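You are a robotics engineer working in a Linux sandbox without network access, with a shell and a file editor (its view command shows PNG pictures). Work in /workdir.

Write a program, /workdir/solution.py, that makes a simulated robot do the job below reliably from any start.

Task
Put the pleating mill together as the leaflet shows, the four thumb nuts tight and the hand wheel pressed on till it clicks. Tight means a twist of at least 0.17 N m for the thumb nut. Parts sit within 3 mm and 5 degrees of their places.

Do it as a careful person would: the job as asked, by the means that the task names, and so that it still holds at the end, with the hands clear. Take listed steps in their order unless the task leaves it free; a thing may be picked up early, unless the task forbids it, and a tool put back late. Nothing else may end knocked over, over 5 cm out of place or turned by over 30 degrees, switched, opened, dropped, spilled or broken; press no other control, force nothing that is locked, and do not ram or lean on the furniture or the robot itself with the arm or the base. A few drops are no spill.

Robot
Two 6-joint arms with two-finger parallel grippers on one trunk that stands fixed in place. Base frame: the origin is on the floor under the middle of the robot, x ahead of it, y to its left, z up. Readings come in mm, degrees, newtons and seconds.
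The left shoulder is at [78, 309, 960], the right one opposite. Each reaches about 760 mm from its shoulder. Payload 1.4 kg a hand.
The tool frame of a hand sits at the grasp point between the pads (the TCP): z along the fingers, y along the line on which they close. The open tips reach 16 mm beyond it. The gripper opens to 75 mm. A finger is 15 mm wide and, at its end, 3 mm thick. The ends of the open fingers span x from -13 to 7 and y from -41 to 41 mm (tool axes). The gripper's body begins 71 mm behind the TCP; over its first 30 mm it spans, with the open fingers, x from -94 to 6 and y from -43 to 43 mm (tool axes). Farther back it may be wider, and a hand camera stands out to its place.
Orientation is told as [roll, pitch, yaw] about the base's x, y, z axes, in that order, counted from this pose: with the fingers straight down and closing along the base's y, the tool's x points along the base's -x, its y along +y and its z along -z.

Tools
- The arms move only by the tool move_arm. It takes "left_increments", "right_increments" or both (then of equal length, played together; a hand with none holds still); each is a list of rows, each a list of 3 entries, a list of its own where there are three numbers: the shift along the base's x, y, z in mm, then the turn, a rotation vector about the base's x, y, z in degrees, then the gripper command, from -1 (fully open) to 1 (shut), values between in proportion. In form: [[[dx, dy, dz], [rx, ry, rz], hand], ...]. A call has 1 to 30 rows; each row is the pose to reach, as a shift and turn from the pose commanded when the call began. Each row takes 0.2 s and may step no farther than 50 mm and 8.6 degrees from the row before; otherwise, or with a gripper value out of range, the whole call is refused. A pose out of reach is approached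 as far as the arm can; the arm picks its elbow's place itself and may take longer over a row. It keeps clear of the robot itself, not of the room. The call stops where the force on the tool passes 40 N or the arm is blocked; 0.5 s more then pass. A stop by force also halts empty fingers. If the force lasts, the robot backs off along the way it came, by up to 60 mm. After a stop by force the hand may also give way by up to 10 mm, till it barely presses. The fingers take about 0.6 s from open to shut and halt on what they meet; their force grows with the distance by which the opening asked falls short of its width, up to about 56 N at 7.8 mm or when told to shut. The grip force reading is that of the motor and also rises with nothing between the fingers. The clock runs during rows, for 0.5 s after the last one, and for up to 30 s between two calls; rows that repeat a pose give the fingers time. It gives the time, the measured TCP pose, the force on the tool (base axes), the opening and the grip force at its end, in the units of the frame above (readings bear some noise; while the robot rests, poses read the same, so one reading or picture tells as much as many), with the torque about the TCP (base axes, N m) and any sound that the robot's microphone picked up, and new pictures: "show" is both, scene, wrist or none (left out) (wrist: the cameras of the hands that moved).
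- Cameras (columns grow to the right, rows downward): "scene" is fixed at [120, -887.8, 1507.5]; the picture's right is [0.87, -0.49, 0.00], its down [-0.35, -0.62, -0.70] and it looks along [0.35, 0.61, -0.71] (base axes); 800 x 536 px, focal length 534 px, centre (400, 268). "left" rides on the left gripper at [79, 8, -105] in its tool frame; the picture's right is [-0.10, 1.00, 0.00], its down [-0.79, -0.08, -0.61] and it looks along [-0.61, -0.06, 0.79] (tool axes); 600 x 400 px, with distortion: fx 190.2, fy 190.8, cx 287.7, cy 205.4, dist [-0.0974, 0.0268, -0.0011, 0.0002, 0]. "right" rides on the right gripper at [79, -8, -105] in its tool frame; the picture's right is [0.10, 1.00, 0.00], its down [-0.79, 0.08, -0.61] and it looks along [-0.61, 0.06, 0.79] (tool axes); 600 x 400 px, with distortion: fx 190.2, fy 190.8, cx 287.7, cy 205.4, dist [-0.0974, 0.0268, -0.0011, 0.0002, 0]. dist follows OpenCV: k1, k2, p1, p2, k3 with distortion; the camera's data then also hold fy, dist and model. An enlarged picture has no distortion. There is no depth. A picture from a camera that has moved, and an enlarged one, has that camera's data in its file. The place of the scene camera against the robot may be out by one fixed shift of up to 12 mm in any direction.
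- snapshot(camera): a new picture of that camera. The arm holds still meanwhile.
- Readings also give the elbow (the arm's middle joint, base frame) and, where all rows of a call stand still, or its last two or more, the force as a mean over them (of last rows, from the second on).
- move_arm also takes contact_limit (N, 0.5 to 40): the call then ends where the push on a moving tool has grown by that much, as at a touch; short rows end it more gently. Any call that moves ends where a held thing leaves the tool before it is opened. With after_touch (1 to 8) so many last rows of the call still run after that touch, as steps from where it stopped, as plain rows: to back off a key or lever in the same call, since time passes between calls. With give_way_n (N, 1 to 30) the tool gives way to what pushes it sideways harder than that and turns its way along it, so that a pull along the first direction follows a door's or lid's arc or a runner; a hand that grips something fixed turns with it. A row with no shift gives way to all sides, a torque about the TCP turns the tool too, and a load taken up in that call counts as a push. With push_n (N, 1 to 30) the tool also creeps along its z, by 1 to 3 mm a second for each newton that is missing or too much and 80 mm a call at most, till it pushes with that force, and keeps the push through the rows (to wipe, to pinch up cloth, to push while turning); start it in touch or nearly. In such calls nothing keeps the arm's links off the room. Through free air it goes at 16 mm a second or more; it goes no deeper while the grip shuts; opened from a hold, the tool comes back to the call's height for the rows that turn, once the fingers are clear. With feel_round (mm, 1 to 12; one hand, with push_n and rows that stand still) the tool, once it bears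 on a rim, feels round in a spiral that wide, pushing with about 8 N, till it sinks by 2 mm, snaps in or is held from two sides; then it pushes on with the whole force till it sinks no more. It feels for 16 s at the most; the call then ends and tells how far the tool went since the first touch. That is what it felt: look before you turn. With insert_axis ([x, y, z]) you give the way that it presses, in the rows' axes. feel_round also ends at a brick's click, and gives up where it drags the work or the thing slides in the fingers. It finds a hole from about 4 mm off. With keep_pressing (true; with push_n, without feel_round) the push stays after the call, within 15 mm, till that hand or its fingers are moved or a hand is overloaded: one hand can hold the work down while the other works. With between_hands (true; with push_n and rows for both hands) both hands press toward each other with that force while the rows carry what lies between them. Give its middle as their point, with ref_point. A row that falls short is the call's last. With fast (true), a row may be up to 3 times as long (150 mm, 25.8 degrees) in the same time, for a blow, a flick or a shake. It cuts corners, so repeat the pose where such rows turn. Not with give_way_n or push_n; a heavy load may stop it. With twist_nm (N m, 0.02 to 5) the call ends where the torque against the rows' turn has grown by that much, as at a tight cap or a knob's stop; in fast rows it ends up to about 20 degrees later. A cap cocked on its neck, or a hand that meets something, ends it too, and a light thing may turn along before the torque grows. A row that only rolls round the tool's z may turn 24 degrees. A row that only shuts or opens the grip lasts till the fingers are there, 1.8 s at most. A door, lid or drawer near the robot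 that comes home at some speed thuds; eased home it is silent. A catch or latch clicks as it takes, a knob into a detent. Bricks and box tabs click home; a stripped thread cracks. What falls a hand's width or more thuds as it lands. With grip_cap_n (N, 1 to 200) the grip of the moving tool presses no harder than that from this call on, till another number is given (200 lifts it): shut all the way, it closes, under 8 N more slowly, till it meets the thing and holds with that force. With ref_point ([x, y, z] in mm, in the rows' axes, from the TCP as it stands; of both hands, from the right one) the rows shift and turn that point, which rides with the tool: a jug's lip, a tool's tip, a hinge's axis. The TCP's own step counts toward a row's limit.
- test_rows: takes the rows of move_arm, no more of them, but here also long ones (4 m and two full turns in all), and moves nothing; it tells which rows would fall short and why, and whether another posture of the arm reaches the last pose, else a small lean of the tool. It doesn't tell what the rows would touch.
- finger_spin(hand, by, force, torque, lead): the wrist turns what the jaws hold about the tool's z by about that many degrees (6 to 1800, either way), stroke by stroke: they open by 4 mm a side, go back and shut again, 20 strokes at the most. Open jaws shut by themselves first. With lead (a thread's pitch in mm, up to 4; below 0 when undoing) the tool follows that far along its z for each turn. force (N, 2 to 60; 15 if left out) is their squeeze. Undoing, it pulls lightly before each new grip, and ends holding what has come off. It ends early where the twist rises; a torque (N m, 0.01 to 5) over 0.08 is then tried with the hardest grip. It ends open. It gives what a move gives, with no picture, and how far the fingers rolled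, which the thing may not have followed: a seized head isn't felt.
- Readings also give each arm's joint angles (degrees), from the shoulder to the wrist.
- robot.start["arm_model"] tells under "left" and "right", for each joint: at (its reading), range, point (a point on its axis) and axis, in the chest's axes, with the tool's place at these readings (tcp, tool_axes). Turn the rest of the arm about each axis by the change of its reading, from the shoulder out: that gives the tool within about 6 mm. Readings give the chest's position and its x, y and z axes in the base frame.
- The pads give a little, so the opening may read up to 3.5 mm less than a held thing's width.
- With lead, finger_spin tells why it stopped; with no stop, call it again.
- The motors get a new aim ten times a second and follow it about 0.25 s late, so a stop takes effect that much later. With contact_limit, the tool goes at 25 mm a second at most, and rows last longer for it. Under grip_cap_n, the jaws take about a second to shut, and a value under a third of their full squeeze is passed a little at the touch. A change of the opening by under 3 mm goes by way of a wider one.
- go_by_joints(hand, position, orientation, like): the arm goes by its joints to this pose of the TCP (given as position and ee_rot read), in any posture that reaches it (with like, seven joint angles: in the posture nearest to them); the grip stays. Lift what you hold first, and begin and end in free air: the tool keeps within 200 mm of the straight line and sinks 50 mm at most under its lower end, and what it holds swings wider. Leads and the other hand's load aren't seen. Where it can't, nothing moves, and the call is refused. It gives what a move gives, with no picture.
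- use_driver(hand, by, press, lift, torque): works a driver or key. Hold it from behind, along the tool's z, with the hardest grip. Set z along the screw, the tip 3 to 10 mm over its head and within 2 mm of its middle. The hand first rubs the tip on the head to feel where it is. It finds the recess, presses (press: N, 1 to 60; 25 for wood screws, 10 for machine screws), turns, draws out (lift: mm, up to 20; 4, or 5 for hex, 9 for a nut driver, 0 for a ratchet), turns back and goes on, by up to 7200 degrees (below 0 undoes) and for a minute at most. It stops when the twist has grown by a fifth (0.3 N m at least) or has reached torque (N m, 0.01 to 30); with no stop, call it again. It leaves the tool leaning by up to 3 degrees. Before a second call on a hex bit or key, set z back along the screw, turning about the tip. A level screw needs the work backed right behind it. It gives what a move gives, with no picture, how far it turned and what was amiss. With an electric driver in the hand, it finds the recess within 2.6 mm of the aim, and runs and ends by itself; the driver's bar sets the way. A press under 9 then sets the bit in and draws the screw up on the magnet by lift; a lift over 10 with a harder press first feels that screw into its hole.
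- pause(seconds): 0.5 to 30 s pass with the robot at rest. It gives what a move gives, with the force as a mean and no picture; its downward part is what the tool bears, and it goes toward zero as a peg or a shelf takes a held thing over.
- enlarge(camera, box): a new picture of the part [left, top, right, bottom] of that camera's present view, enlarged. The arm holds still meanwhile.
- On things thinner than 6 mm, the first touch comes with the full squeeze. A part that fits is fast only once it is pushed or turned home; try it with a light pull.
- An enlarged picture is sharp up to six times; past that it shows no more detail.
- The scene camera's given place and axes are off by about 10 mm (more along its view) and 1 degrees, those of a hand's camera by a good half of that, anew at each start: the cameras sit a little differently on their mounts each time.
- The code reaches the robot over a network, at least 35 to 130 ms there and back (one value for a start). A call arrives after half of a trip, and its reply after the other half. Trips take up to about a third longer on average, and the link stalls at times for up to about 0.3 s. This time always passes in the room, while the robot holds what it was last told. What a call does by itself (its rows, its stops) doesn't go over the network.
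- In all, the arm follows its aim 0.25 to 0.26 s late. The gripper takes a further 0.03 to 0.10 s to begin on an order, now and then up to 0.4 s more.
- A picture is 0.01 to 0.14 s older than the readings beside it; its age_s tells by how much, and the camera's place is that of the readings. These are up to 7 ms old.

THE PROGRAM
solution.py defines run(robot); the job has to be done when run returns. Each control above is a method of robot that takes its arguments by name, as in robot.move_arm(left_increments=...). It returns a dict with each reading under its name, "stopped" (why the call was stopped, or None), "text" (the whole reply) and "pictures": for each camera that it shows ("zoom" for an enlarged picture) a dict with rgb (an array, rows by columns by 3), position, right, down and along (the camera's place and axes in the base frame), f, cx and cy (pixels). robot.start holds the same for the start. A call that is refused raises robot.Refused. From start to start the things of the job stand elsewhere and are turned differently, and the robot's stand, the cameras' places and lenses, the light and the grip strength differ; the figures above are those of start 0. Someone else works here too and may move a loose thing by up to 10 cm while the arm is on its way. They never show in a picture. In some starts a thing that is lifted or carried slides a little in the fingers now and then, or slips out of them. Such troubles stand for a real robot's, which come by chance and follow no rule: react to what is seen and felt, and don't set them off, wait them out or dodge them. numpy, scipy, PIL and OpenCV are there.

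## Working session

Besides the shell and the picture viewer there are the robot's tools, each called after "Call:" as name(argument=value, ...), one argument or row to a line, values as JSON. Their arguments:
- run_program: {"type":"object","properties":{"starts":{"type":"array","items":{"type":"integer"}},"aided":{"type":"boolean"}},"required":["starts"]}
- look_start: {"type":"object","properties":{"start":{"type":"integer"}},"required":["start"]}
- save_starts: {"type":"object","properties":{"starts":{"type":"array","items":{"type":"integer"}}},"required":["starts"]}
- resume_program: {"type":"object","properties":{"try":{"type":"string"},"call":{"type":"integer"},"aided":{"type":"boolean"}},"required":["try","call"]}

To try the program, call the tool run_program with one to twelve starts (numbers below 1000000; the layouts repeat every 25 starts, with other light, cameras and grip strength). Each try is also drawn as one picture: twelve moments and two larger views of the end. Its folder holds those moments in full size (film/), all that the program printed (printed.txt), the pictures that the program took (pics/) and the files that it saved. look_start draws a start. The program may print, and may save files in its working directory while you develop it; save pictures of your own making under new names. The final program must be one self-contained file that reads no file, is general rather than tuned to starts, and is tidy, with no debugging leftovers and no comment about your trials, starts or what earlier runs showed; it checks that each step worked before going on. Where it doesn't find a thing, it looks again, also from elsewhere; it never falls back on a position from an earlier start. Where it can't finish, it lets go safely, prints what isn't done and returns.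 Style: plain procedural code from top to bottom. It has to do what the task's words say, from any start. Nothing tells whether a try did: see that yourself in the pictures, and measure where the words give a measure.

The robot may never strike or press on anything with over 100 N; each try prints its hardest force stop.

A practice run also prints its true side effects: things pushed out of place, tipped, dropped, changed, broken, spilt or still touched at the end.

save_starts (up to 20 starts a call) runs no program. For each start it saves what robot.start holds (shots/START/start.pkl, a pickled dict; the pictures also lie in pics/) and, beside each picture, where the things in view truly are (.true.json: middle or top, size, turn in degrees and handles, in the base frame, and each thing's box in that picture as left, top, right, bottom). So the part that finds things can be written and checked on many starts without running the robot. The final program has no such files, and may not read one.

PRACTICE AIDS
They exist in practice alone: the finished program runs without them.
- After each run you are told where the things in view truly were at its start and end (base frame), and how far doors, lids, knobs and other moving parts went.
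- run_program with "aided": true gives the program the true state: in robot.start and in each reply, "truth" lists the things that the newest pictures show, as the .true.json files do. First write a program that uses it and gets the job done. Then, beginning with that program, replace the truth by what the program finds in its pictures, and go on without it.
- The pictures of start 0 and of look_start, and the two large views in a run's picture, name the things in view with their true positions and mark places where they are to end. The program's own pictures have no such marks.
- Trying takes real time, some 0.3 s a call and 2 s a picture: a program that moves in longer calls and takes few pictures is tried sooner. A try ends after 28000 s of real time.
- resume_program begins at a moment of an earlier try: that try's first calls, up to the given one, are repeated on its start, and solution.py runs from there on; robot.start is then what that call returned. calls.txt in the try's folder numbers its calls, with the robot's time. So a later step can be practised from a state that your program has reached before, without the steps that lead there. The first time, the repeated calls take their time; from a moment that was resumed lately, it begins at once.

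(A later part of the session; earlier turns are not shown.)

```bash
cd /workdir; cat src/c_shapes.py src/d_vision.py
```

```text
# ---------------------------------------------------------------- shapes
# A shape has edge samples (point, tangent, radius: a radius other than 0 stands for the outline of a
# cylinder round that point) and convex solids, which hide edges and which the hand must keep clear of.

def new_shape():
    return {'edges': np.zeros((0, 7)), 'solids': [], 'corners': np.zeros((0, 3))}


def add_line(shape, a, b, radius=0.0, gap=3.0):
    a, b = np.array(a, float), np.array(b, float)
    n = max(1, int(round(norm(b - a) / gap)))
    points = a + (b - a) * ((np.arange(n) + 0.5) / n)[:, None]
    for r in {radius, -radius}:
        rows = np.c_[points, np.tile(unit(b - a), (n, 1)), np.full(n, r)]
        shape['edges'] = np.vstack([shape['edges'], rows])


def ring(centre, radius, n, axis=2):
    a = (np.arange(n) + 0.5) * 2 * np.pi / n
    return np.array(centre, float) + radius * np.roll(np.c_[np.cos(a), np.sin(a), 0 * a], axis - 2, 1)


def add_circle(shape, centre, radius, axis=2, gap=2.2):
    n = max(8, int(round(2 * np.pi * radius / gap)))
    points = ring(centre, radius, n, axis)
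    tangents = np.cross(np.eye(3)[axis], points - centre) / radius
    shape['edges'] = np.vstack([shape['edges'], np.c_[points, tangents, np.zeros(n)]])


def add_solid(shape, points):
    hull = ConvexHull(points)
    shape['solids'].append(np.unique(np.round(hull.equations, 5), axis=0))
    shape['corners'] = np.vstack([shape['corners'], np.asarray(points)[hull.vertices]])


def add_loop(shape, points, radius=0.0, gap=3.0):
    for a, b in zip(points, np.roll(points, -1, 0)):
        add_line(shape, a, b, radius, gap)


def rectangle(x0, x1, y0, y1, z):
    return np.array([[x0, y0, z], [x1, y0, z], [x1, y1, z], [x0, y1, z]], float)


def add_box(shape, low, high, gap=3.0):
    bottom, top = (rectangle(low[0], high[0], low[1], high[1], z) for z in (low[2], high[2]))
    add_loop(shape, bottom, gap=gap)
    add_loop(shape, top, gap=gap)
    for a, b in zip(bottom, top):
        add_line(shape, a, b, gap=gap)
    add_solid(shape, box_corners(low, high))


def add_rod(shape, start, length, radius, axis=2, ends=(0, 1), gap=3.0):
    start = np.array(start, float)
    tips = [start, start + length * np.eye(3)[axis]]
    add_line(shape, tips[0], tips[1], radius, gap)
    for k in ends:
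        add_circle(shape, tips[k], radius, axis)
    add_solid(shape, np.vstack([ring(p, radius, 8 if radius < 6 else 14, axis) for p in tips]))


# ---------------------------------------------------------------- fitting shapes to pictures
# A view is a picture without distortion: rgb, tone (what edges are sought in), T (camera pose), f, cx, cy.

def make_view(rgb, T, f, cx, cy):
    tone = cv2.GaussianBlur(np.sqrt(rgb.astype(np.float32) + 12) * 16, (0, 0), 0.7)
    return {'rgb': rgb, 'tone': tone, 'T': T, 'f': f, 'cx': cx, 'cy': cy}


def project(view, points):
    c = apply(inv(view['T']), points)
    return c[..., :2] / np.maximum(c[..., 2:], 1) * view['f'] + [view['cx'] - 0.5, view['cy'] - 0.5]


def rays(view, pixels):
    xy = (np.asarray(pixels, float) - [view['cx'] - 0.5, view['cy'] - 0.5]) / view['f']
    return np.concatenate([xy, np.ones_like(xy[..., :1])], -1) @ view['T'][:3, :3].T


def on_plane(view, pixels, height):
    d, eye = rays(view, pixels), view['T'][:3, 3]
    return eye + d * ((height - eye[2]) / np.minimum(d[..., 2:], -1e-3))


def in_picture(view, pixels, margin=3):
    height, width = view['rgb'].shape[:2]
    return np.all((pixels > margin) & (pixels < [width - 1 - margin, height - 1 - margin]), -1)


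def sample(image, pixels):
    pixels = np.ascontiguousarray(pixels, np.float32)
    return cv2.remap(image, pixels, None, cv2.INTER_LINEAR, borderMode=cv2.BORDER_REPLICATE)


def hidden(eye, points, things, grow=-0.35):
    """Which points a solid of things, a list of (shape, pose), hides from the eye."""
    result = np.zeros(len(points), bool)
    for shape, T in things:
        if not shape['solids']:
            continue
        back = inv(T)
        start, path = apply(back, eye), (points - eye) @ T[:3, :3]
        middle = shape['corners'].mean(0)
        along = np.clip(path @ (middle - start) / norm(path) ** 2, 0, 1)
        near = np.flatnonzero(norm(start + path * along[:, None] - middle) < norm(shape['corners'] - middle).max() + 3)
        for planes in shape['solids'] if len(near) else ():
            depth = planes[:, :3] @ start + planes[:, 3] - grow
            rate = path[near] @ planes[:, :3].T
            cross = -depth / np.where(np.abs(rate) < 1e-9, 1e-9, rate)
            enter = np.where(rate < -1e-9, cross, 0).max(1)
            leave = np.where(rate >= -1e-9, cross, 1).min(1)
            result[near] |= np.maximum(enter, 0) < np.minimum(leave, 1)
    return result


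def outline(view, edges, T):
    """The edge samples in space as this view sees them, their pixels and the picture's normals there."""
    points, tangents, radius = apply(T, edges[:, :3]), edges[:, 3:6] @ T[:3, :3].T, edges[:, 6:7]
    to_eye = view['T'][:3, 3] - points
    to_eye -= tangents * np.sum(to_eye * tangents, 1, keepdims=True)
    share = np.clip(np.abs(radius) / np.maximum(norm(to_eye), 1e-6)[:, None], 0, 1)
    to_eye = unit(to_eye)
    points = points + radius * np.sqrt(1 - share ** 2) * np.cross(tangents, to_eye) + np.abs(radius) * share * to_eye
    pixels = project(view, points)
    along = unit(project(view, points + 0.2 * tangents) - pixels)
    return points, pixels, np.c_[-along[:, 1], along[:, 0]]


def seen_edges(view, shape, T, others=()):
    points, pixels, _ = outline(view, shape['edges'], T)
    eye = view['T'][:3, 3]
    keep = np.flatnonzero(in_picture(view, pixels) & ((points - eye) @ view['T'][:3, 2] > 15))
    keep = keep[~hidden(eye, points[keep], [(shape, T)] + list(others))]
    if 'hand' in view:
        keep = keep[~hidden(eye, points[keep], view['hand'], 0.6)]
    return keep


def edge_profiles(view, pixels, normals, reach):
    """Edge strength across each sample, in steps of half a pixel."""
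    steps = np.arange(-reach - 1, reach + 1.01, 0.5)
    grid = pixels[:, None] + steps[None, :, None] * normals[:, None]
    side = np.c_[normals[:, 1], -normals[:, 0]][:, None] * 1.2
    tone = (sample(view['tone'], grid - side) + sample(view['tone'], grid) + sample(view['tone'], grid + side)) / 3
    return steps[1:-1], norm(tone[:, 2:] - tone[:, :-2])


def find_edges(view, pixels, normals, reach):
    """How far along its normal the likeliest edge lies from each sample, and how sure that is."""
    steps, g = edge_profiles(view, pixels, normals, np.ceil(reach))
    inner = g[:, 1:-1]
    peaks = (inner >= g[:, :-2]) & (inner > g[:, 2:])
    merit = peaks * inner / (inner + 25) * np.exp(-(steps[1:-1] / (0.8 * reach)) ** 2)
    k, rows = merit.argmax(1) + 1, np.arange(len(g))
    before, top, after = g[rows, k - 1], g[rows, k], g[rows, k + 1]
    fine = np.clip(0.5 * (before - after) / np.minimum(before - 2 * top + after, -1e-6), -0.5, 0.5)
    return steps[k] + 0.5 * fine, (merit.max(1) > 0) * top ** 2 / (top ** 2 + 64)


def pixel_rates(view, points, normals, T):
    """Pixels along the normal for each mm and degree by which the pose T is nudged."""
    c = apply(inv(view['T']), points)
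    by_point = np.c_[normals, -np.sum(normals * c[:, :2], 1) / c[:, 2]] * (view['f'] / c[:, 2:])
    by_point = by_point @ view['T'][:3, :3].T @ T[:3, :3]
    return np.c_[by_point, np.radians(np.cross(apply(inv(T), points), by_point))]


def fit_shape(views, shape, T, spread, others=(), reaches=(8, 6, 4, 3, 2, 2, 2), prior=None):
    """The pose that lays the shape's edges on the pictures' edges; it is expected within spread of prior.

    Gives the pose, the share of the visible samples that lie on an edge, and their number."""
    prior = T if prior is None else prior
    shapes = shape if isinstance(shape, list) else [shape] * len(views)
    stiffness = np.diag(1 / np.square(spread)) if np.ndim(spread) == 1 else spread
    share, count = 0.0, 0
    for k, reach in enumerate(reaches):
        if k % 3 == 0:
            edges = [one['edges'][seen_edges(view, one, T, others)] for view, one in zip(views, shapes)]
        rates, gaps, sure = [], [], []
        for view, part in zip(views, edges):
            if len(part):
                points, pixels, normals = outline(view, part, T)
                gap, weight = find_edges(view, pixels, normals, reach)
                rates.append(pixel_rates(view, points, normals, T))
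                gaps.append(gap)
                sure.append(weight)
        if not rates:
            return T, 0.0, 0
        rates, gaps, sure = np.vstack(rates), np.concatenate(gaps), np.concatenate(sure)
        step, pull = np.zeros(6), offset(T, prior)
        for scale in (0.6, 0.4, 0.3, 0.25):
            weight = 0.6 * sure / (1 + ((gaps - rates @ step) / (scale * reach)) ** 2) ** 2
            step = np.linalg.solve(rates.T @ (rates * weight[:, None]) + stiffness, rates.T @ (weight * gaps) + stiffness @ pull)
        T = nudged(T, step)
        share, count = np.mean(sure * np.exp(-(gaps - rates @ step) ** 2 / 1.5)), len(gaps)
    return T, share, count


def edge_strength(view):
    """For each pixel, how surely an edge of each of 8 directions passes there."""
    if 'strength' not in view:
        gx, gy = (cv2.Sobel(view['tone'], cv2.CV_32F, *d, scale=0.125) for d in ((1, 0), (0, 1)))
        a, b, c = (gx * gx).sum(2), (gx * gy).sum(2), (gy * gy).sum(2)
        size, angle = a + c, 0.5 * np.arctan2(2 * b, a - c)
        around = cv2.blur(size / (size + 50), (15, 15))
        layers = [size / (size + 50) * np.cos(angle - k * np.pi / 8) ** 8 - 0.3 * around for k in range(8)]
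        view['strength'] = {0: np.array(layers, np.float32)}
    return view['strength']


def match_poses(view, shape, T, moves, others=(), slack=1, limit=140):
    """How well the shape's edges match if T is shifted by each of moves (base axes)."""
    strength = edge_strength(view)
    if slack not in strength:
        disc = cv2.getStructuringElement(cv2.MORPH_ELLIPSE, (2 * slack + 1,) * 2)
        strength[slack] = np.array([cv2.blur(cv2.dilate(layer, disc), (slack + 1 | 1,) * 2) for layer in strength[0]])
    edges = shape['edges'][seen_edges(view, shape, T, others)]
    if len(edges) < 8:
        return np.zeros(len(moves))
    edges = edges[np.linspace(0, len(edges) - 1, min(limit, len(edges))).astype(int)]
    points, _, normals = outline(view, edges, T)
    layer = np.round(np.arctan2(normals[:, 1], normals[:, 0]) * 8 / np.pi).astype(int) % 8
    pixels = project(view, points[None] + moves[:, None])
    inside = in_picture(view, pixels, 0)
    u, v = np.where(inside[..., None], np.round(pixels), 0).astype(int).transpose(2, 0, 1)
    return (strength[slack][layer, v, u] * inside).mean(1)


def grid(*ranges):
    return np.stack(np.meshgrid(*ranges, indexing='ij'), -1).reshape(-1, len(ranges))


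def span(half, step):
    n = int(np.ceil(half / step))
    return np.arange(-n, n + 1) * float(step)
```

```bash
cd /workdir; cat src/e_parts.py src/z_run.py
```

```text
# ---------------------------------------------------------------- the parts and the hand
# The mill's frame lies on the base plate amid the four posts: x toward the tray, y to the left, z up.
# A part's frame lies in the middle of its underside (a roller's or the wheel's on its axis), turned as in the mill.

TABLE = 720.0
BASE_TOP = TABLE + 11.0
POST_TOP = 102.0
POSTS = [(26, 43), (26, -43), (-26, 43), (-26, -43)]


def base_shape():
    shape = new_shape()
    for z in (-2, -9):
        add_loop(shape, rectangle(-82, 82, -62, 62, z), 2.0, gap=6)
    add_solid(shape, np.vstack([box_corners([a - 84, b - 64, c - 11], [84 - a, 64 - b, -c]) for a, b, c in 1.4 - 1.4 * np.eye(3)]))
    for x, y in POSTS:
        add_circle(shape, [73 * np.sign(x), 53 * np.sign(y), 0.5], 3.95)
        add_rod(shape, [x, y, 0], POST_TOP - 1.3, 4.0, ends=(), gap=4)
        add_circle(shape, [x, y, POST_TOP], 2.9)
        pin = [-44 + 14 * np.sign(x), 23 * np.sign(y)]
        add_rod(shape, pin + [0], 44.5, 2.5, ends=(), gap=4)
        add_circle(shape, pin + [45.7], 1.7)
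    return shape


def block_shape(low, high, gap=3.0):
    shape = new_shape()
    add_box(shape, low, high, gap)
    return shape


def drilled_shape(size, holes, radius):
    shape = block_shape([-size[0] / 2, -size[1] / 2, 0], [size[0] / 2, size[1] / 2, size[2]])
    for x, y in holes:
        for z in (0, size[2]):
            add_circle(shape, [x, y, z], radius)
    return shape


def cheek_shape():
    shape = new_shape()
    half = [(5.4, 18.7), (5.4, 45.5), (7.4, 45.5), (7.4, 55.5), (9.4, 58), (35, 58), (35, 0)]
    profile = np.array(half + [(-x, z) for x, z in half[::-1]])
    for y in (-9, 9):
        add_loop(shape, np.c_[profile[:, 0], np.full(len(profile), y), profile[:, 1]])
    for x, z in profile:
        add_line(shape, [x, -9, z], [x, 9, z])
    add_solid(shape, box_corners([-35, -9, 0], [35, 9, 18.7]))
    for side in (-1, 1):
        add_solid(shape, box_corners([5.4 * side, -9, 0], [35 * side, 9, 45.5]))
        add_solid(shape, [[side * x, y, z] for x, z in half[3:] + [(7.4, 0)] for y in (-9, 9)])
        for z in (0, 58):
            add_circle(shape, [26 * side, 0, z], 4.5)
    return shape


def roller_shape(journals):
    shape = new_shape()
    add_rod(shape, [0, -31.6, 0], 63.2, 12.8, axis=1, ends=())
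    for y in (-33, 33):
        add_circle(shape, [0, y, 0], 10.5, axis=1)
    for start, end, radius in journals:
        add_rod(shape, [0, start, 0], end - start, radius, axis=1, ends=(1,), gap=2)
    return shape


def rounded(a, b, radius, z):
    corners = [(a - radius, b - radius), (radius - a, b - radius), (radius - a, radius - b), (a - radius, radius - b)]
    return np.array([[x + radius * np.cos(t), y + radius * np.sin(t), z]
                     for k, (x, y) in enumerate(corners) for t in (k + np.linspace(0, 1, 4)) * np.pi / 2])


def tray_shape():
    shape = new_shape()
    top, bottom = rounded(25, 27.5, 4.5, 21.3), rounded(24.7, 27.2, 4.5, 0.7)
    for loop in (top, bottom, rounded(22.3, 24.8, 2.5, 21.3)):
        add_loop(shape, loop)
    add_solid(shape, np.vstack([top, bottom]))
    for x, y in grid([-20.4, 20.4], [-22.9, 22.9]):
        add_line(shape, [x, y, 3], [x, y, 19], 4.5)
    return shape


def plate_shape():
    shape = drilled_shape((74, 108, 4.2), POSTS, 4.75)
    add_rod(shape, [0, 0, 4.2], 19.8, 7.6, gap=2)
    return shape


def spring_shape():
    shape = new_shape()
    add_rod(shape, [0, 0, 0], 20, 7.6, gap=1.5)
    for z in (0, 20):
        add_circle(shape, [0, 0, z], 4.35, gap=1.5)
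    return shape


def nut_shape():
    shape = new_shape()
    add_rod(shape, [0, 0, 5], 11, 11.7, gap=1.5)
    add_rod(shape, [0, 0, 0], 5, 7.7, ends=(0,), gap=1.5)
    for z in (0, 16):
        add_circle(shape, [0, 0, z], 4.0, gap=1.5)
    return shape


def wheel_shape():
    shape = new_shape()
    add_rod(shape, [0, -9, 0], 18, 20.5, axis=1, gap=2)
    add_circle(shape, [0, 9, 0], 4.5, axis=1)
    return shape


def rack_shape():
    shape = new_shape()
    add_box(shape, [-86, -55.5, 0], [78, 55.5, 6], gap=4)
    for y in (-46.5, 37):
        add_box(shape, [-18, y, 6], [78, y + 9.5, 24], gap=4)
    for x in (-80, -44):
        add_solid(shape, box_corners([x, -8.5, 6], [x + 4.5, 8.5, 12]))
    return shape


FINGER_BACK = np.array([[-6.33, 0.04, 15], [-10.32, 0.11, 11], [-17.49, 0.09, 3], [-23.57, 0.42, -4], [-39.79, 1.54, -22],
                        [-47.77, 2.07, -31]])
FINGER_RIDGE = np.array([[5.39, 2.77, 15], [5.28, 4.28, 7], [5.31, 5.54, 0], [5.02, 6.9, -7], [5.88, 8.03, -14],
                         [5.52, 11.84, -22], [5.65, 20.55, -43]])
FINGER_TIP = np.array([[4.63, 0.67, 16], [5.09, 1.66, 16]])
FINGER_CUTS = [(16, -5.5, 0, 2.4, 2.4), (-20, -37.5, 1.4, 7.5, 10.7), (-32, -48.5, 2.1, 9.5, 16), (-45, -65, 3, 11, 21.6),
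               (-56, -101, 5, 14, 24.5), (-72, -103, 5, 15, 25)]


def finger_outline(opening):
    """The edges of both fingers that the hand's camera sees well, in the tool's frame."""
    shape = new_shape()
    for side in (-1, 1):
        for line in (FINGER_BACK, FINGER_RIDGE, FINGER_TIP):
            points = (line + [0, opening / 2, 0]) * [1, side, 1]
            for a, b in zip(points[:-1], points[1:]):
                add_line(shape, a, b, gap=min(1.7, norm(b - a) / 3))
    return shape


def finger_shape(side):
    """One finger with its pad at y = 0; each cut gives z, the back edge's x, its inner and outer y, and the ridge's y."""
    shape = new_shape()
    cuts = [np.array([[6, 0, z], [x, inner, z], [x, outer, z], [6, ridge, z]]) * [1, side, 1] for z, x, inner, outer, ridge in FINGER_CUTS]
    add_loop(shape, cuts[0], gap=4)
    for lower, upper in zip(cuts[:-1], cuts[1:]):
        add_solid(shape, np.vstack([lower, upper]))
        for a, b in zip(lower, upper):
            add_line(shape, a, b, gap=4)
    add_loop(shape, cuts[-1], gap=6)
    return shape


def palm_shape(hand):
    """The gripper's body, the wrist and the camera on its stalk."""
    shape, y = new_shape(), 8 * SIDE[hand]
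    add_box(shape, [-94, -43, -92], [6, 43, -71], gap=7)
    add_rod(shape, [-44, 0, -200], 108, 32, gap=8)
    add_box(shape, [-15, y - 7, -134], [75, y + 7, -120], gap=7)
    add_box(shape, [72, y - 13, -138], [104, y + 13, -106], gap=7)
    return shape


SHAPES = {
    'base': base_shape(),
    'rack': rack_shape(),
    'cheek': cheek_shape(),
    'steel roller': roller_shape([(33, 53, 5.0), (-33, -57, 5.0), (-57, -68, 3.9)]),
    'brass roller': roller_shape([(33, 53, 6.5), (-33, -53, 6.5)]),
    'feed block': drilled_shape((55.6, 58, 36), grid([-14, 14], [-23, 23]), 3.0),
    'side guide': drilled_shape((46, 12, 16), [(-14, 0), (14, 0)], 3.0),
    'tray': tray_shape(),
    'pressure bar': drilled_shape((70, 18, 12), [(-26, 0), (26, 0)], 4.75),
    'spring': spring_shape(),
    'top plate': plate_shape(),
    'thumb nut': nut_shape(),
    'hand wheel': wheel_shape(),
}
FINGERS = {side: finger_shape(side) for side in (-1, 1)}
GRIPPER_BODY = block_shape([-94, -43, -92], [6, 43, -67])
PALMS = {hand: palm_shape(hand) for hand in HANDS}


def finger_things(T, opening):
    return [(FINGERS[side], T @ pose([0, side * opening / 2, 0])) for side in (-1, 1)]


def hand_things(hand, T, opening):
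    return finger_things(T, opening) + [(PALMS[hand], T)]
# ---------------------------------------------------------------- the job

def park(hand):
    move(hand, [pose([330, 400 * SIDE[hand], 960], tool_turn(10 * SIDE[hand], 5))], opening=22)


def look_at_fingers(hand):
    lens = arms[hand]['lens']
    return enlarged(hand, np.array([-0.62, -0.29, 0.62, 0.54]) * lens['f'] + [lens['cx'], lens['cy']] * 2)


def run(robot):
    start_arms(robot)
    job.update(sightings=[])
    for hand in ('left', 'right'):
        views = [look_at_fingers(hand)]
        if hand == 'left':
            park(hand)
        else:
            move(hand, [pose([400, -130, 990], tool_turn(8, 10))], opening=22)
        views.append(look_at_fingers(hand))
        error, share = fit_camera_mount(views)
        say('mount', hand, error, share)  # dev
        arms[hand]['mount error'] = arms[hand]['errors'][10:] = error
    view = look_wide('right')
    T, share = find_base(view, peaks_on_plane(view, colour_mask(view, 'red'), BASE_TOP, 60, 0.3, 3), span(42, 6))
    say('base', T[:3, 3], turn_of(T), share)  # dev
    job['mill'] = pose([T[0, 3], T[1, 3], BASE_TOP], rz(yaw_of(T)))
    note_sighting(view, T)
    calibrate_arm('right', 5)
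    for hand in HANDS:
        if hand == 'left':
            calibrate_arm('left', 5)
        for x, y, z, tilt in {'right': [(400, -130, 990, 10), (490, -150, 980, 24), (490, -440, 980, 24), (400, -460, 990, 10)], 'left': [(490, 150, 980, 24), (400, 220, 990, 10)]}[hand]:
            T = pose([x, y, z], tool_turn(0, tilt))
            move(hand, [T])
            say('survey', room_to_move(hand, T), offset(T, tool_pose(hand)))  # dev
            look_wide(hand)
        park(hand)
    say('mill', job['mill'][:3, 3], yaw_of(job['mill']), arms['right']['errors'], arms['left']['errors'], job['misses'][:-35].reshape(-1, 6).std(0))  # dev
```

```bash
cd /workdir; cat src/f_calibration.py dev/hooks.py dev/dv.py build.py
```

```text
# ---------------------------------------------------------------- pictures

def camera_mount(hand, errors=None):
    """The camera's pose in the tool's frame."""
    return nudged(np.eye(4), (arms[hand]['errors'] if errors is None else errors)[10:16]) @ arms[hand]['mount']


def refresh(view):
    """Places a view by the present calibration."""
    tool = true_pose(view['by'], view['joints'])
    view.update(tool=tool, T=tool @ camera_mount(view['by']), hand=finger_things(tool, view['opening']) + [(GRIPPER_BODY, tool)])
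    return view


def enlarged(hand, box):
    reply = job['robot'].enlarge(camera=hand, box=[int(round(edge)) for edge in box])
    job['last'] = reply  # dev
    picture, arm = reply['pictures']['zoom'], arms[hand]
    view = make_view(picture['rgb'], None, picture['f'], picture['cx'], picture['cy'])
    before, arm['read'] = tool_pose(hand), joints_for(hand, picture_pose(picture) @ inv(arm['mount']))[0]
    view.update(by=hand, joints=arm['read'], opening=opening_of(hand), drift=distance(before, tool_pose(hand))[0])
    return refresh(view)


def steady_view(hand, box):
    view = enlarged(hand, box)
    if view['drift'] > 1.5:
        say('drift', view['drift'])  # dev
        wait(0.8)
        view = enlarged(hand, box)
    return view


def look(hand, points, margin=6):
    """An enlarged picture from the hand's camera that shows these points."""
    lens = arms[hand]['lens']
    c = apply(inv(tool_pose(hand) @ camera_mount(hand)), points)
    xy = np.clip(c[:, :2] / np.maximum(c[:, 2:], 5), -1.5, 1.5)
    r2 = np.sum(xy ** 2, 1, keepdims=True)
    pixels = xy * (1 + lens['dist'][0] * r2 + lens['dist'][1] * r2 ** 2) * lens['f'] + [lens['cx'], lens['cy']]
    size = np.array(lens['rgb'].shape[1::-1], float)
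    half = size / 2 * np.clip(np.max((np.ptp(pixels, axis=0) + 2 * margin) / size), 1 / 6, 0.62)
    middle = np.clip((pixels.min(0) + pixels.max(0)) / 2, half, size - half)
    return steady_view(hand, np.r_[middle - half, middle + half])


def look_wide(hand):
    """The part of the camera's view that lies before the finger tips."""
    lens = arms[hand]['lens']
    return steady_view(hand, np.array([-0.79, -1, 0.79, 0.05]) * lens['f'] + [lens['cx'], lens['cy']] * 2)


def colour_mask(view, colour):
    """How much each pixel is of this colour, with the table taken as grey."""
    if 'hsv' not in view:
        rgb = cv2.GaussianBlur(view['rgb'].astype(np.float32), (0, 0), 0.8) + 2
        few = rgb[::6, ::6].reshape(-1, 3)
        plain = few[(np.ptp(few, axis=1) < 0.27 * few.max(1)) & (few.max(1) > 75)]
        view['hsv'] = cv2.cvtColor(rgb / np.float32(np.median(plain, 0) if len(plain) > 50 else 150), cv2.COLOR_RGB2HSV)
    hue, saturation, value = view['hsv'].transpose(2, 0, 1)
    if colour in HUES:
        middle, spread, least = HUES[colour]
        return np.clip(1.5 - np.abs(wrap(hue - middle)) / spread, 0, 1) * np.clip((saturation - least) / 0.12 + 0.5, 0, 1)
    low, high = GREYS[colour]
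    level = np.clip(np.minimum(value - low, high - value) / 0.1 + 0.5, 0, 1)
    return level * np.clip(((0.33 if colour == 'black' else 0.2) - saturation) / 0.1 + 0.5, 0, 1)


HUES = {'red': (357, 13, 0.35), 'wood': (25, 11, 0.28), 'gold': (42, 13, 0.38), 'green': (140, 28, 0.3), 'blue': (220, 22, 0.4)}
GREYS = {'black': (-1, 0.56), 'grey': (0.45, 9), 'white': (1.1, 9)}


def mask_view(view, mask):
    """The view with a mask in place of its picture."""
    plain = make_view(np.dstack([mask * 255] * 3).astype(np.uint8), view['T'], view['f'], view['cx'], view['cy'])
    return dict(plain, hand=view['hand'])


def peaks_on_plane(view, mask, height, radius, least, count):
    """The places at this height round which the mask is densest."""
    xs, ys = np.arange(240, 800, 2.0), np.arange(-800, 560, 2.0)
    points = grid(xs, ys, [height])
    pixels = project(view, points)
    inside = in_picture(view, pixels, 0) & ((points - view['T'][:3, 3]) @ view['T'][:3, 2] > 20)
    plane = sample(mask.astype(np.float32), pixels.reshape(len(xs), len(ys), 2)) * inside.reshape(len(xs), len(ys))
    plane = cv2.GaussianBlur(plane, (0, 0), radius / 3)
    tops = np.flatnonzero((plane >= cv2.dilate(plane, np.ones((int(radius) | 1,) * 2))) & (plane > least))
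    return points[tops[np.argsort(-plane.ravel()[tops])[:count]]]


def best_match(view, shape, poses, moves, others=(), slack=2):
    """Of the poses, each shifted by each of the moves, the one that matches best, and its score."""
    scores = np.array([match_poses(view, shape, T, moves, others, slack) for T in poses])
    k, m = np.unravel_index(scores.argmax(), scores.shape)
    return shifted(poses[k], moves[m]), scores[k, m]


# ---------------------------------------------------------------- calibration

USUAL_ERRORS = np.r_[-0.4, -0.4, 0.6, 0, 0, 0, 0.04, -0.02, 0.4, 0.1, 0.6, np.zeros(8)]
ERROR_SPREAD = np.r_[0.7, 0.6, 0.6, 3.5, 3, 3, 0.03, 0.05, 0.2, 0.4, 0.6, 0.3, 0.4, 0.12, 0.12, 0.15, 3, 2, 2]


def fit_camera_mount(views):
    """How the camera sits against its given place, from pictures of the fingers at several openings."""
    views = [dict(view, T=arms[view['by']]['mount'], hand=[]) for view in views]
    shapes = [finger_outline(view['opening']) for view in views]
    T = np.eye(4)
    for reach, step, slack in ((16, 1.6, 4), (3, 0.6, 1)):
        moves = grid(*[span(reach, step)] * 3)
        scores = sum(match_poses(view, shape, T, moves, slack=slack, limit=40) for view, shape in zip(views, shapes))
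        T = shifted(T, moves[scores.argmax()])
    T, share, _ = fit_shape(views, shapes, T, [8, 8, 8, 0.5, 0.5, 0.5], reaches=(8, 6, 5, 5, 4, 4, 3, 3, 2.5, 2, 2, 2))
    return offset(T, np.eye(4)), share


def find_base(view, guesses, yaws):
    """The base near one of the guessed places, in a view that may be some degrees off."""
    red = cv2.morphologyEx(colour_mask(view, 'red'), cv2.MORPH_CLOSE, np.ones((9, 9)))
    red = mask_view(view, cv2.morphologyEx(red, cv2.MORPH_OPEN, np.ones((13, 13))))
    shape = SHAPES['base']
    rim = dict(shape, edges=shape['edges'][shape['edges'][:, 2] < -1])
    best, score = None, 0
    for p in guesses:
        T, _ = best_match(red, rim, [pose(p, rz(yaw)) for yaw in yaws], grid(span(42, 3.5), span(42, 3.5), [0]), slack=5)
        T = fit_shape([red], rim, T, [20, 20, 20, 4, 4, 5], reaches=(20, 15, 12, 10, 8, 6, 4))[0]
        for reaches in ((14, 12, 10, 8, 6, 4, 3, 3, 2, 2), (6, 5, 4, 3, 3, 2, 2)):
            fitted, share, count = fit_shape([view], shape, T, [20, 20, 20, 5, 5, 5], reaches=reaches)
            if share * min(count / 330, 1) > score:
                best, score = fitted, share * min(count / 330, 1)
        if score > 0.55:
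            break
    return best, score


def red_places(view):
    return list(peaks_on_plane(view, colour_mask(view, 'red'), BASE_TOP, 60, 0.3, 3))


def calibrate():
    """The errors of both arms and the mill's place that best explain all sightings of the base."""
    hands = [hand for hand in HANDS if any(sighting[0] == hand for sighting in job['sightings'])]
    spread = np.concatenate([[200, 200, 50]] + [ERROR_SPREAD for _ in hands])
    place = [*job['mill'][:2, 3], yaw_of(job['mill'])]
    prior = np.concatenate([place] + [USUAL_ERRORS + np.r_[np.zeros(10), arms[hand]['mount error'], 0, 0, 0] for hand in hands])

    def misses(x):
        mill, rows = pose([x[0], x[1], BASE_TOP], rz(x[2])), []
        for hand, errors in zip(hands, x[3:].reshape(-1, 19)):
            mount, shift = camera_mount(hand, errors), shift_of(hand, errors)
            rows += [offset(mill, shifted(chain(hand, bent(hand, q, errors))[0], shift) @ mount @ seen) / np.repeat([0.6, 0.14], 3)
                     for by, q, seen in job['sightings'] if by == hand]
        return np.r_[np.ravel(rows), (x - prior) / spread]

    start = np.concatenate([place] + [arms[hand]['errors'] for hand in hands])
    result = least_squares(misses, start, x_scale=spread, loss='soft_l1', f_scale=2.5, ftol=1e-4, max_nfev=15)
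    job['mill'] = pose([result.x[0], result.x[1], BASE_TOP], rz(result.x[2]))
    for hand, errors in zip(hands, result.x[3:].reshape(-1, 19)):
        arms[hand].update(errors=errors, shift=shift_of(hand, errors))
    job['misses'] = result.fun[:-len(start)].reshape(-1, 6)  # dev


def note_sighting(view, T):
    job['sightings'].append((view['by'], view['joints'], inv(view['T']) @ T))
    calibrate()


def viewpoints(hand, target, ranges, tilts=(0, 12, 24, 36)):
    """Tool poses well within reach from which the target lies before the finger tips, at one of these ranges."""
    poses = []
    for yaw, tilt, side, reach in grid([-60, -30, 0, 30, 60], tilts, [-18, 0, 18], ranges):
        R = rz(bearing(hand, target)) @ rx(side) @ ry(-tilt) @ rz(yaw) @ DOWN
        poses.append(pose(target - R @ (arms[hand]['mount'][:3, 3] + ry(-17) @ [0, 0, reach]), R))
    poses = np.array(poses)
    return poses[(room_to_move(hand, poses) > 22) & (poses[:, 2, 3] > BASE_TOP + POST_TOP + 60)]


def calibrate_arm(hand, wanted):
    """Looks at the base from postures that differ as much as they can."""
    used, good = [], 0
    while good < wanted and len(used) < 2 * wanted:
        poses = viewpoints(hand, job['mill'][:3, 3], (285, 340))
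        joints = joints_for(hand, poses)[0]
        if used:
            k = np.argmax(np.min([norm((joints - q) * [2, 1, 1, 1, 1, 0.5]) for q in used], 0))
        else:
            k = np.argmin(norm(joints - np.median(joints, 0)))
        used.append(joints[k])
        move(hand, [poses[k]], opening=FULL_OPENING)
        wait(0.5)
        view = look(hand, apply(job['mill'], SHAPES['base']['corners']), 6 if good > 1 else 22)
        T, share = find_base(view, [job['mill'][:3, 3]] + red_places(view), yaw_of(job['mill']) + span(9, 3))
        say('sighting', hand, share, offset(job['mill'], T))  # dev
        if share > 0.42:
            note_sighting(view, T)
            good += 1
    return good >= 3


# ---- development hooks
import pickle, time, traceback, copy, base64, zlib
np.set_printoptions(precision=2, suppress=True, linewidth=200)
LOG = {'views': [], 'states': {}, 'calls': []}
_T0 = time.time()
_SAY = open('say.txt', 'w')
def say(*a):
    print('%4.0f c%d v%d' % (job['reply']['t'], len(LOG['calls']) + LOG.get('first', 0), len(LOG['views'])), *[('%.2f' % x if isinstance(x, (float, np.floating)) else x) for x in a], file=_SAY, flush=True)
def _slim(x):
    if isinstance(x, dict): return {k: _slim(v) for k, v in x.items() if k not in ('robot', 'last', 'pictures', 'tone', 'hsv', 'strength', 'hand', 'text', 'truth', 'arm_model') and not (k == 'rgb' and 'dist' not in x)}
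    if isinstance(x, list): return [_slim(v) for v in x]
    return copy.deepcopy(x)
def mark(name):
    n = len(LOG['calls']) + LOG.get('first', 0)
    LOG['states'][n] = (name, pickle.dumps((arms, {k: (_slim(v) if k == 'reply' else v) for k, v in job.items() if k not in ('robot', 'last')})))
    say('MARK', name)
    pickle.dump(LOG, open('log.pkl', 'wb'))
class _Robot:
    def __init__(self, robot):
        self._r, self.start, self.Refused = robot, robot.start, robot.Refused
    def __getattr__(self, name):
        def call(**k):
            reply = getattr(self._r, name)(**k)
            LOG['calls'].append((name, {a: b for a, b in k.items() if 'increments' not in a}, _slim(reply), reply.get('text')))
            if name != 'enlarge' and (reply.get('stopped') or reply.get('sound') or reply.get('sounds')): say('!!', name, reply.get('stopped'), reply.get('sound'), reply.get('sounds'))
            return reply
        return call
_enlarged = enlarged
def enlarged(hand, box):
    v = _enlarged(hand, box)
    m = {k: v[k] for k in ('T', 'f', 'cx', 'cy', 'by', 'joints', 'opening', 'tool')}
    m.update(t=job['reply']['t'], n=len(LOG['views']), truth=job['last'].get('truth'), drift=v['drift'], things=copy.deepcopy(job.get('things', [])), held=copy.deepcopy(arms[hand]['held']), mill=job.get('mill'))
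    LOG['views'].append(m); v['n'] = m['n']
    return v
_run = run
def run(robot):
    robot = _Robot(robot)
    try:
        if 'RESUME' in globals():
            a, j = pickle.loads(zlib.decompress(base64.b64decode(RESUME[1])))
            arms.update(a); job.update(j); job['robot'] = robot; LOG['first'] = RESUME[0]
            resumed()
        else:
            _run(robot)
    except Exception:
        traceback.print_exc(); traceback.print_exc(file=_SAY)
    LOG.update(arms=arms, job={k: v for k, v in job.items() if k not in ('robot', 'reply', 'last')})
    pickle.dump(LOG, open('log.pkl', 'wb'))
    print('wall %.0f cpu %.0f views %d' % (time.time() - _T0, time.process_time(), len(LOG['views'])))
    _SAY.close()
import sys, pickle, glob, time
import numpy as np
np.set_printoptions(precision=2,suppress=True,linewidth=200)
for f in sorted(glob.glob('/workdir/src/[a-y]_*.py')): exec(compile(open(f).read(),f,'exec'))
from PIL import Image
def picview(p,T=None):
    if T is None:
        R=np.c_[p['right'],p['down'],p['along']]; u,_,v=np.linalg.svd(R); T=pose(p['position'],u@v)
    return make_view(p['rgb'],T,p['f'],p['cx'],p['cy'])
def draw(view,items,others=(),sc=2,img=None):
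    if img is None: img=cv2.resize(view['rgb'],None,fx=sc,fy=sc,interpolation=cv2.INTER_CUBIC)
    for i,(sh,T) in enumerate(items):
        k=seen_edges(view,sh,T,list(others)+[it for j,it in enumerate(items) if j!=i])
        if not len(k): continue
        _,px,_=outline(view,sh['edges'][k],T)
        for u in (px+.5)*sc-.5: cv2.circle(img,(int(u[0]*16),int(u[1]*16)),14,[(0,255,0),(255,255,0),(0,255,255),(255,0,255)][i%4],-1,cv2.LINE_AA,4)
    return img
def crop(img,view,sh,T,sc=2,m=15):
    u=(project(view,apply(T,sh['corners']))+.5)*sc
    a=np.maximum(u.min(0)-m,0).astype(int); b=(u.max(0)+m).astype(int); return img[a[1]:max(b[1],a[1]+2),a[0]:max(b[0],a[0]+2)]
def save(ims,cols=2,out='/workdir/pics/m.png',W=None):
    ims=[m for m in ims if m.size]
    if W: ims=[cv2.resize(m,None,fx=min(W[0]/m.shape[1],W[1]/m.shape[0]),fy=min(W[0]/m.shape[1],W[1]/m.shape[0]),interpolation=cv2.INTER_AREA) for m in ims]
    w=max(m.shape[1] for m in ims);h=max(m.shape[0] for m in ims)
    O=np.zeros((h*((len(ims)+cols-1)//cols),w*cols,3),'u1')
    for i,m in enumerate(ims): O[i//cols*h:i//cols*h+m.shape[0],i%cols*w:i%cols*w+m.shape[1]]=m
    Image.fromarray(O).save(out)
def fit_geo(build,G,names,obs,iters=5,reach=(4,3,2.5,2,2),spread=(20,20,20,10,10,10),verbose=True):
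    """obs: list of [view,T,others]"""
    G=dict(G)
    for it in range(iters):
        rc=reach[min(it,len(reach)-1)]
        sh=build(G); dsh=[build({**G,n:G[n]+1e-3}) for n in names]
        A=np.eye(len(names))*1.0; b=np.zeros(len(names)); ss=[]
        for o in obs:
            v,T,others=o
            T,s,n=fit_shape([v],sh,T,np.array(spread,float),others,reaches=(rc,rc,rc)); o[1]=T; ss.append(s)
            k=seen_edges(v,sh,T,others)
            if len(k)<10: continue
            P,px,nr=outline(v,sh['edges'][k],T); gap,w=find_edges(v,px,nr,rc); w=w/(1+(gap/(.35*rc))**2)**2
            J=pixel_rates(v,P,nr,T)
            D=np.array([np.sum((outline(v,d['edges'][k],T)[1]-px)*nr,1)/1e-3 if len(d['edges'])==len(sh['edges']) else 0*gap for d in dsh]).T
            H=J.T@(J*w[:,None])+np.diag(1/np.square(spread)); Pm=lambda X: X-J@np.linalg.solve(H,J.T@(X*(w[:,None] if X.ndim>1 else w)))
            D2=Pm(D); A+=D2.T@(D2*w[:,None]); b+=D2.T@(w*gap)
        d=np.linalg.solve(A,b)*1.3
        for n,x in zip(names,d): G[n]+=x
        if verbose and (it==iters-1): print('share %.3f'%np.mean(ss),{n:round(float(G[n]),2) for n in names})
    return G
def load_run(d):
    """returns LOG with views holding pictures; installs arms/job"""
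    L=pickle.load(open(d+'/log.pkl','rb'))
    if 'arms' in L: arms.update(L['arms']); job.update(L['job'])
    else:
        a,j=pickle.loads(L['states'][max(L['states'])][1]); arms.update(a); job.update(j)
    L['files']=sorted(glob.glob(d+'/pics/*_zoom.png'),key=lambda f:int(f.split('/')[-1].split('_')[0]))[-len(L['views']):]
    return L
def get_view(L,n,fresh=False):
    m=L['views'][n]; v=dict(m); v.update(make_view(np.array(Image.open(L['files'][n]).convert('RGB')),m['T'],m['f'],m['cx'],m['cy']))
    if fresh: return refresh(v)
    v['hand']=finger_things(v['tool'],v['opening'])+[(GRIPPER_BODY,v['tool'])]
    return v

def recal(L):
    """recalibrate an old log under the present model"""
    for h in HANDS:
        arms[h]['errors']=np.r_[arms[h]['errors'][:16],0,0,0]; arms[h]['shift']=np.zeros(3)
    job['sightings']=[s for s in job['sightings'] if joints_for(s[0],chain(s[0],s[1])[0])[1]>22 or s[0]=='left']
    calibrate(); calibrate()
"""python build.py [final] [extra dev files...] -> solution.py"""
import glob, sys, re
final = 'final' in sys.argv
text = '\n\n'.join(open(f).read().strip('\n') + '\n' for f in sorted(glob.glob('/workdir/src/[a-z]_*.py')))
if final:
    text = ''.join(l for l in text.splitlines(True) if not l.rstrip().endswith('# dev'))
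else:
    for f in sys.argv[1:]: text += '\n\n' + open(f).read()
    text += open('/workdir/dev/hooks.py').read()
compile(text, 'solution.py', 'exec')
open('/workdir/solution.py', 'w').write(text)
print(len(text.splitlines()), 'lines')
```

```bash
cd /workdir; ls runs/012_start25 runs/012_start25/pics; cat ls_truth.py; cat dev/t_kin4.py | head -20; ls shots; python ls_truth.py 2>&1 | head -40
```

```text
runs/012_start25:
calls.txt
film
film.png
log.pkl
pics
printed.txt
say.txt
solution.py

runs/012_start25/pics:
000_left.json
000_left.png
000_right.json
000_right.png
000_scene.json
000_scene.png
001_zoom.json
001_zoom.png
003_zoom.json
003_zoom.png
004_zoom.json
004_zoom.png
007_zoom.json
007_zoom.png
008_zoom.json
008_zoom.png
010_zoom.json
010_zoom.png
013_zoom.json
013_zoom.png
015_zoom.json
015_zoom.png
018_zoom.json
018_zoom.png
020_zoom.json
020_zoom.png
023_zoom.json
023_zoom.png
026_zoom.json
026_zoom.png
028_zoom.json
028_zoom.png
031_zoom.json
031_zoom.png
033_zoom.json
033_zoom.png
035_zoom.json
035_zoom.png
038_zoom.json
038_zoom.png
042_zoom.json
042_zoom.png
045_zoom.json
045_zoom.png
048_zoom.json
048_zoom.png
050_zoom.json
050_zoom.png
053_zoom.json
053_zoom.png
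055_zoom.json
055_zoom.png
058_zoom.json
058_zoom.png
import json,pickle,sys
for i in range(12):
    T={}
    for c in ['scene','left','right']:
        for t in json.load(open(f'shots/{i}/pics/000_{c}.true.json'))['things']:
            T[(t['name'],tuple(t['centre']))]=t
    s=pickle.load(open(f'shots/{i}/start.pkl','rb'))
    print(i,'chest',s['chest position'],'L',s['left_position'],'R',s['right_position'],'cam',s['pictures']['scene']['position'],s['pictures']['scene']['f'])
    print('   ',' '.join(f"{k[0].split()[-1][:5]}({k[1][0]:.0f},{k[1][1]:.0f},{k[1][2]:.0f};{t['yaw']:.0f})" for k,t in sorted(T.items())))
exec(open('dev/dv.py').read())
import json
KIND={'die spring':'spring','side guide':'side guide','pressure bar':'pressure bar','feed block':'feed block','slotted cheek':'cheek'}
def truth_of(layout):
    T={}
    for c in ['scene','left','right']:
        for t in json.load(open(f'shots/{layout}/pics/000_{c}.true.json'))['things']: T[(t['name'],tuple(t['centre']))]=t
    return list(T.values())
def true_mill(L,layout):
    A,B=[],[]
    tr=truth_of(layout); S=np.array([t['centre'] for t in tr if 'spring' in t['name']])
    # springs only, from views in which the base is fitted as well
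    for n,m in enumerate(L['views']):
        if n<4: continue
        v=get_view(L,n,True)
        T,s,c=fit_shape([v],SHAPES['base'],job['mill'],[10,10,10,2,2,2],reaches=(12,10,8,6,4,3,2,2))
        if s<.5 or c<200: continue
        v['T']=inv(T)@v['T']; v['hand']=[]
        v['T']=pose([500,0,BASE_TOP])@v['T']
        for p in peaks_on_plane(v,colour_mask(v,'blue'),730,15,.4,4):
0
1
10
11
2
3
4
5
6
7
8
9
0 chest [0.0, -0.1, 960.0] L [277.1, 439.1, 984.2] R [296.1, -150.0, 986.1] cam [ 120.  -887.8 1507.5] 533.6
    rolle(557,-366,745;-21) tray(523,-493,731;77) sprin(386,17,730;-152) sprin(403,99,730;-146) sprin(427,-217,730;162) sprin(453,198,730;54) block(630,142,738;72) wheel(445,-323,747;91) bar(405,146,726;-106) bar(534,195,726;101) guide(496,-46,728;127) guide(538,26,728;81) cheek(637,-11,749;-7) cheek(667,-287,749;-125) rolle(501,-353,743;-16) plate(452,-626,732;-73)
1 chest [-0.1, -0.0, 959.9] L [268.2, 52.3, 987.2] R [282.8, -178.4, 1011.0] cam [  -32.7 -1145.1  1571.4] 736.3
    rolle(669,-325,745;9) tray(535,-470,731;-92) sprin(332,-77,730;60) sprin(341,-240,730;-82) sprin(497,224,730;-172) sprin(532,62,730;-128) block(657,24,738;-115) wheel(550,-342,747;120) bar(552,-43,726;108) bar(653,-207,726;-144) guide(435,48,728;134) guide(477,-11,728;-95) cheek(370,-134,749;102) cheek(578,142,749;-101) rolle(614,-340,743;14) plate(447,-583,732;-103)
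2 chest [-0.1, 0.1, 959.9] L [273.4, 27.0, 988.9] R [333.7, -211.0, 986.8] cam [ -181.  -1075.9  1522.6] 736.3
    rolle(612,-373,745;4) tray(602,-589,731;78) sprin(340,88,730;-164) sprin(382,5,730;175) sprin(455,-36,730;98) sprin(527,102,730;115) block(479,35,738;-139) wheel(493,-382,747;115) bar(346,-162,726;47) bar(703,-88,726;16) guide(477,208,728;-123) guide(626,-6,728;20) cheek(357,-249,749;-86) cheek(393,-62,749;60) rolle(556,-385,743;9) plate(410,-562,732;-28)
3 chest [-0.0, -0.1, 960.0] L [271.8, 444.7, 982.6] R [331.4, -214.6, 986.5] cam [ 439.  -801.6 1470.2] 573.2
    rolle(591,-275,745;-14) tray(681,-443,731;26) sprin(410,49,730;127) sprin(453,28,730;-8) sprin(458,236,730;178) sprin(550,37,730;26) block(636,236,738;-138) wheel(475,-246,747;98) bar(476,121,726;63) bar(576,121,726;-140) guide(383,156,728;178) guide(390,231,728;-87) cheek(458,289,749;-67) cheek(650,-109,749;121) rolle(534,-268,743;-9) plate(356,-126,732;-9)
4 chest [0.1, -0.1, 960.0] L [257.7, 464.7, 1025.4] R [313.3, -115.3, 987.0] cam [ 397.3  778.8 1464.7] 604.8
    rolle(616,-211,745;1) tray(644,-71,731;102) sprin(436,413,730;-149) sprin(473,-93,730;159) sprin(603,205,730;70) sprin(708,136,730;-22) block(596,384,738;58) wheel(496,-212,747;112) bar(433,182,726;129) bar(610,137,726;160) guide(487,322,728;-118) guide(536,205,728;15) cheek(360,14,749;106) cheek(430,259,749;-82) rolle(559,-219,743;6) plate(397,-276,732;-177)
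5 chest [-0.0, 0.0, 960.1] L [288.8, 420.8, 984.7] R [329.3, -217.7, 986.6] cam [  -25.  -1474.6  1839.1] 736.3
    rolle(603,-398,745;-19) tray(551,-547,731;85) sprin(354,160,730;-179) sprin(399,60,730;-59) sprin(459,-15,730;-176) sprin(481,-260,730;101) block(597,181,738;-24) wheel(490,-358,747;92) bar(499,143,726;-38) bar(556,7,726;-1) guide(416,218,728;173) guide(515,249,728;-26) cheek(614,68,749;91) cheek(666,-57,749;-180) rolle(547,-386,743;-14) plate(373,-540,732;-97)
6 chest [0.0, -0.0, 960.1] L [272.5, 448.1, 1024.0] R [293.4, -158.1, 1031.1] cam [  98.6  439.6 1688.7] 736.3
    rolle(659,-249,745;20) tray(585,-503,731;-94) sprin(368,-134,730;125) sprin(454,210,730;29) sprin(510,199,730;112) sprin(577,261,730;164) block(655,210,738;-48) wheel(547,-290,747;132) bar(356,96,726;164) bar(526,136,726;88) guide(351,258,728;-85) guide(505,81,728;-167) cheek(458,56,749;167) cheek(684,-45,749;-135) rolle(608,-275,743;25) plate(445,-546,732;53)
7 chest [0.1, -0.0, 960.1] L [267.0, 452.4, 984.4] R [290.0, -165.2, 1010.3] cam [ 285.8 -747.4 1563.5] 558.6
    rolle(608,-298,745;-17) tray(381,-361,731;89) sprin(344,-187,730;-9) sprin(400,234,730;161) sprin(513,107,730;-133) sprin(571,156,730;100) block(627,280,738;32) wheel(494,-262,747;94) bar(672,-146,726;-125) bar(692,8,726;-156) guide(362,163,728;-15) guide(656,173,728;-105) cheek(457,212,749;-153) cheek(605,-54,749;-9) rolle(552,-288,743;-12) plate(600,-473,732;96)
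8 chest [-0.0, -0.1, 960.0] L [258.8, 82.2, 987.4] R [281.2, -178.9, 1023.8] cam [  17.1 -717.5 1422. ] 602.7
    rolle(649,-325,745;-10) tray(590,-469,731;10) sprin(335,-133,730;125) sprin(444,-208,730;57) sprin(584,87,730;-136) sprin(648,3,730;160) block(598,155,738;-78) wheel(531,-304,747;101) bar(336,169,726;-177) bar(403,226,726;118) guide(355,296,728;14) guide(518,261,728;170) cheek(403,87,749;39) cheek(675,-70,749;27) rolle(591,-322,743;-5) plate(373,-405,732;-116)
9 chest [0.0, 0.1, 960.1] L [313.3, 111.7, 987.2] R [291.8, -161.8, 986.7] cam [ 305.4  805.8 1147.4] 615.5
    rolle(581,-294,745;16) tray(400,-495,731;-158) sprin(340,59,730;118) sprin(405,289,730;-113) sprin(440,291,730;-154) sprin(648,-25,730;39) block(671,187,738;-1) wheel(465,-327,747;127) bar(489,141,726;-157) bar(539,342,726;-97) guide(545,226,728;-96) guide(661,40,728;66) cheek(398,153,749;-169) cheek(687,-149,749;-111) rolle(528,-317,743;21) plate(353,-325,732;100)
10 chest [-0.1, -0.1, 960.0] L [296.3, 151.4, 1028.9] R [297.6, -150.5, 986.8] cam [ 306.2 -209.3 1764.4] 612.7
    rolle(506,-234,745;2) tray(673,-155,731;5) sprin(353,72,730;123) sprin(378,-127,730;169) sprin(542,106,730;-64) sprin(566,183,730;-19) block(664,174,738;-104) wheel(386,-239,747;114) bar(465,284,726;-59) bar(663,86,726;177) guide(432,215,728;145) guide(453,110,728;-164) cheek(380,146,749;167) cheek(403,16,749;-71) rolle(449,-244,743;7) plate(542,-418,732;110)
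11 chest [0.0, 0.0, 960.0] L [298.2, 148.9, 1012.2] R [266.6, -453.1, 987.1] cam [ 388.7 -920.  1430.6] 514.3
    rolle(599,-347,745;2) tray(523,-244,731;96) sprin(392,88,730;-100) sprin(437,-145,730;-46) sprin(514,132,730;-119) sprin(584,134,730;-165) block(486,269,738;30) wheel(479,-351,747;113) bar(439,147,726;62) bar(631,53,726;-10) guide(422,50,728;109) guide(618,213,728;-138) cheek(560,31,749;-16) cheek(710,178,749;22) rolle(542,-357,743;7) plate(541,-576,732;-10)
```

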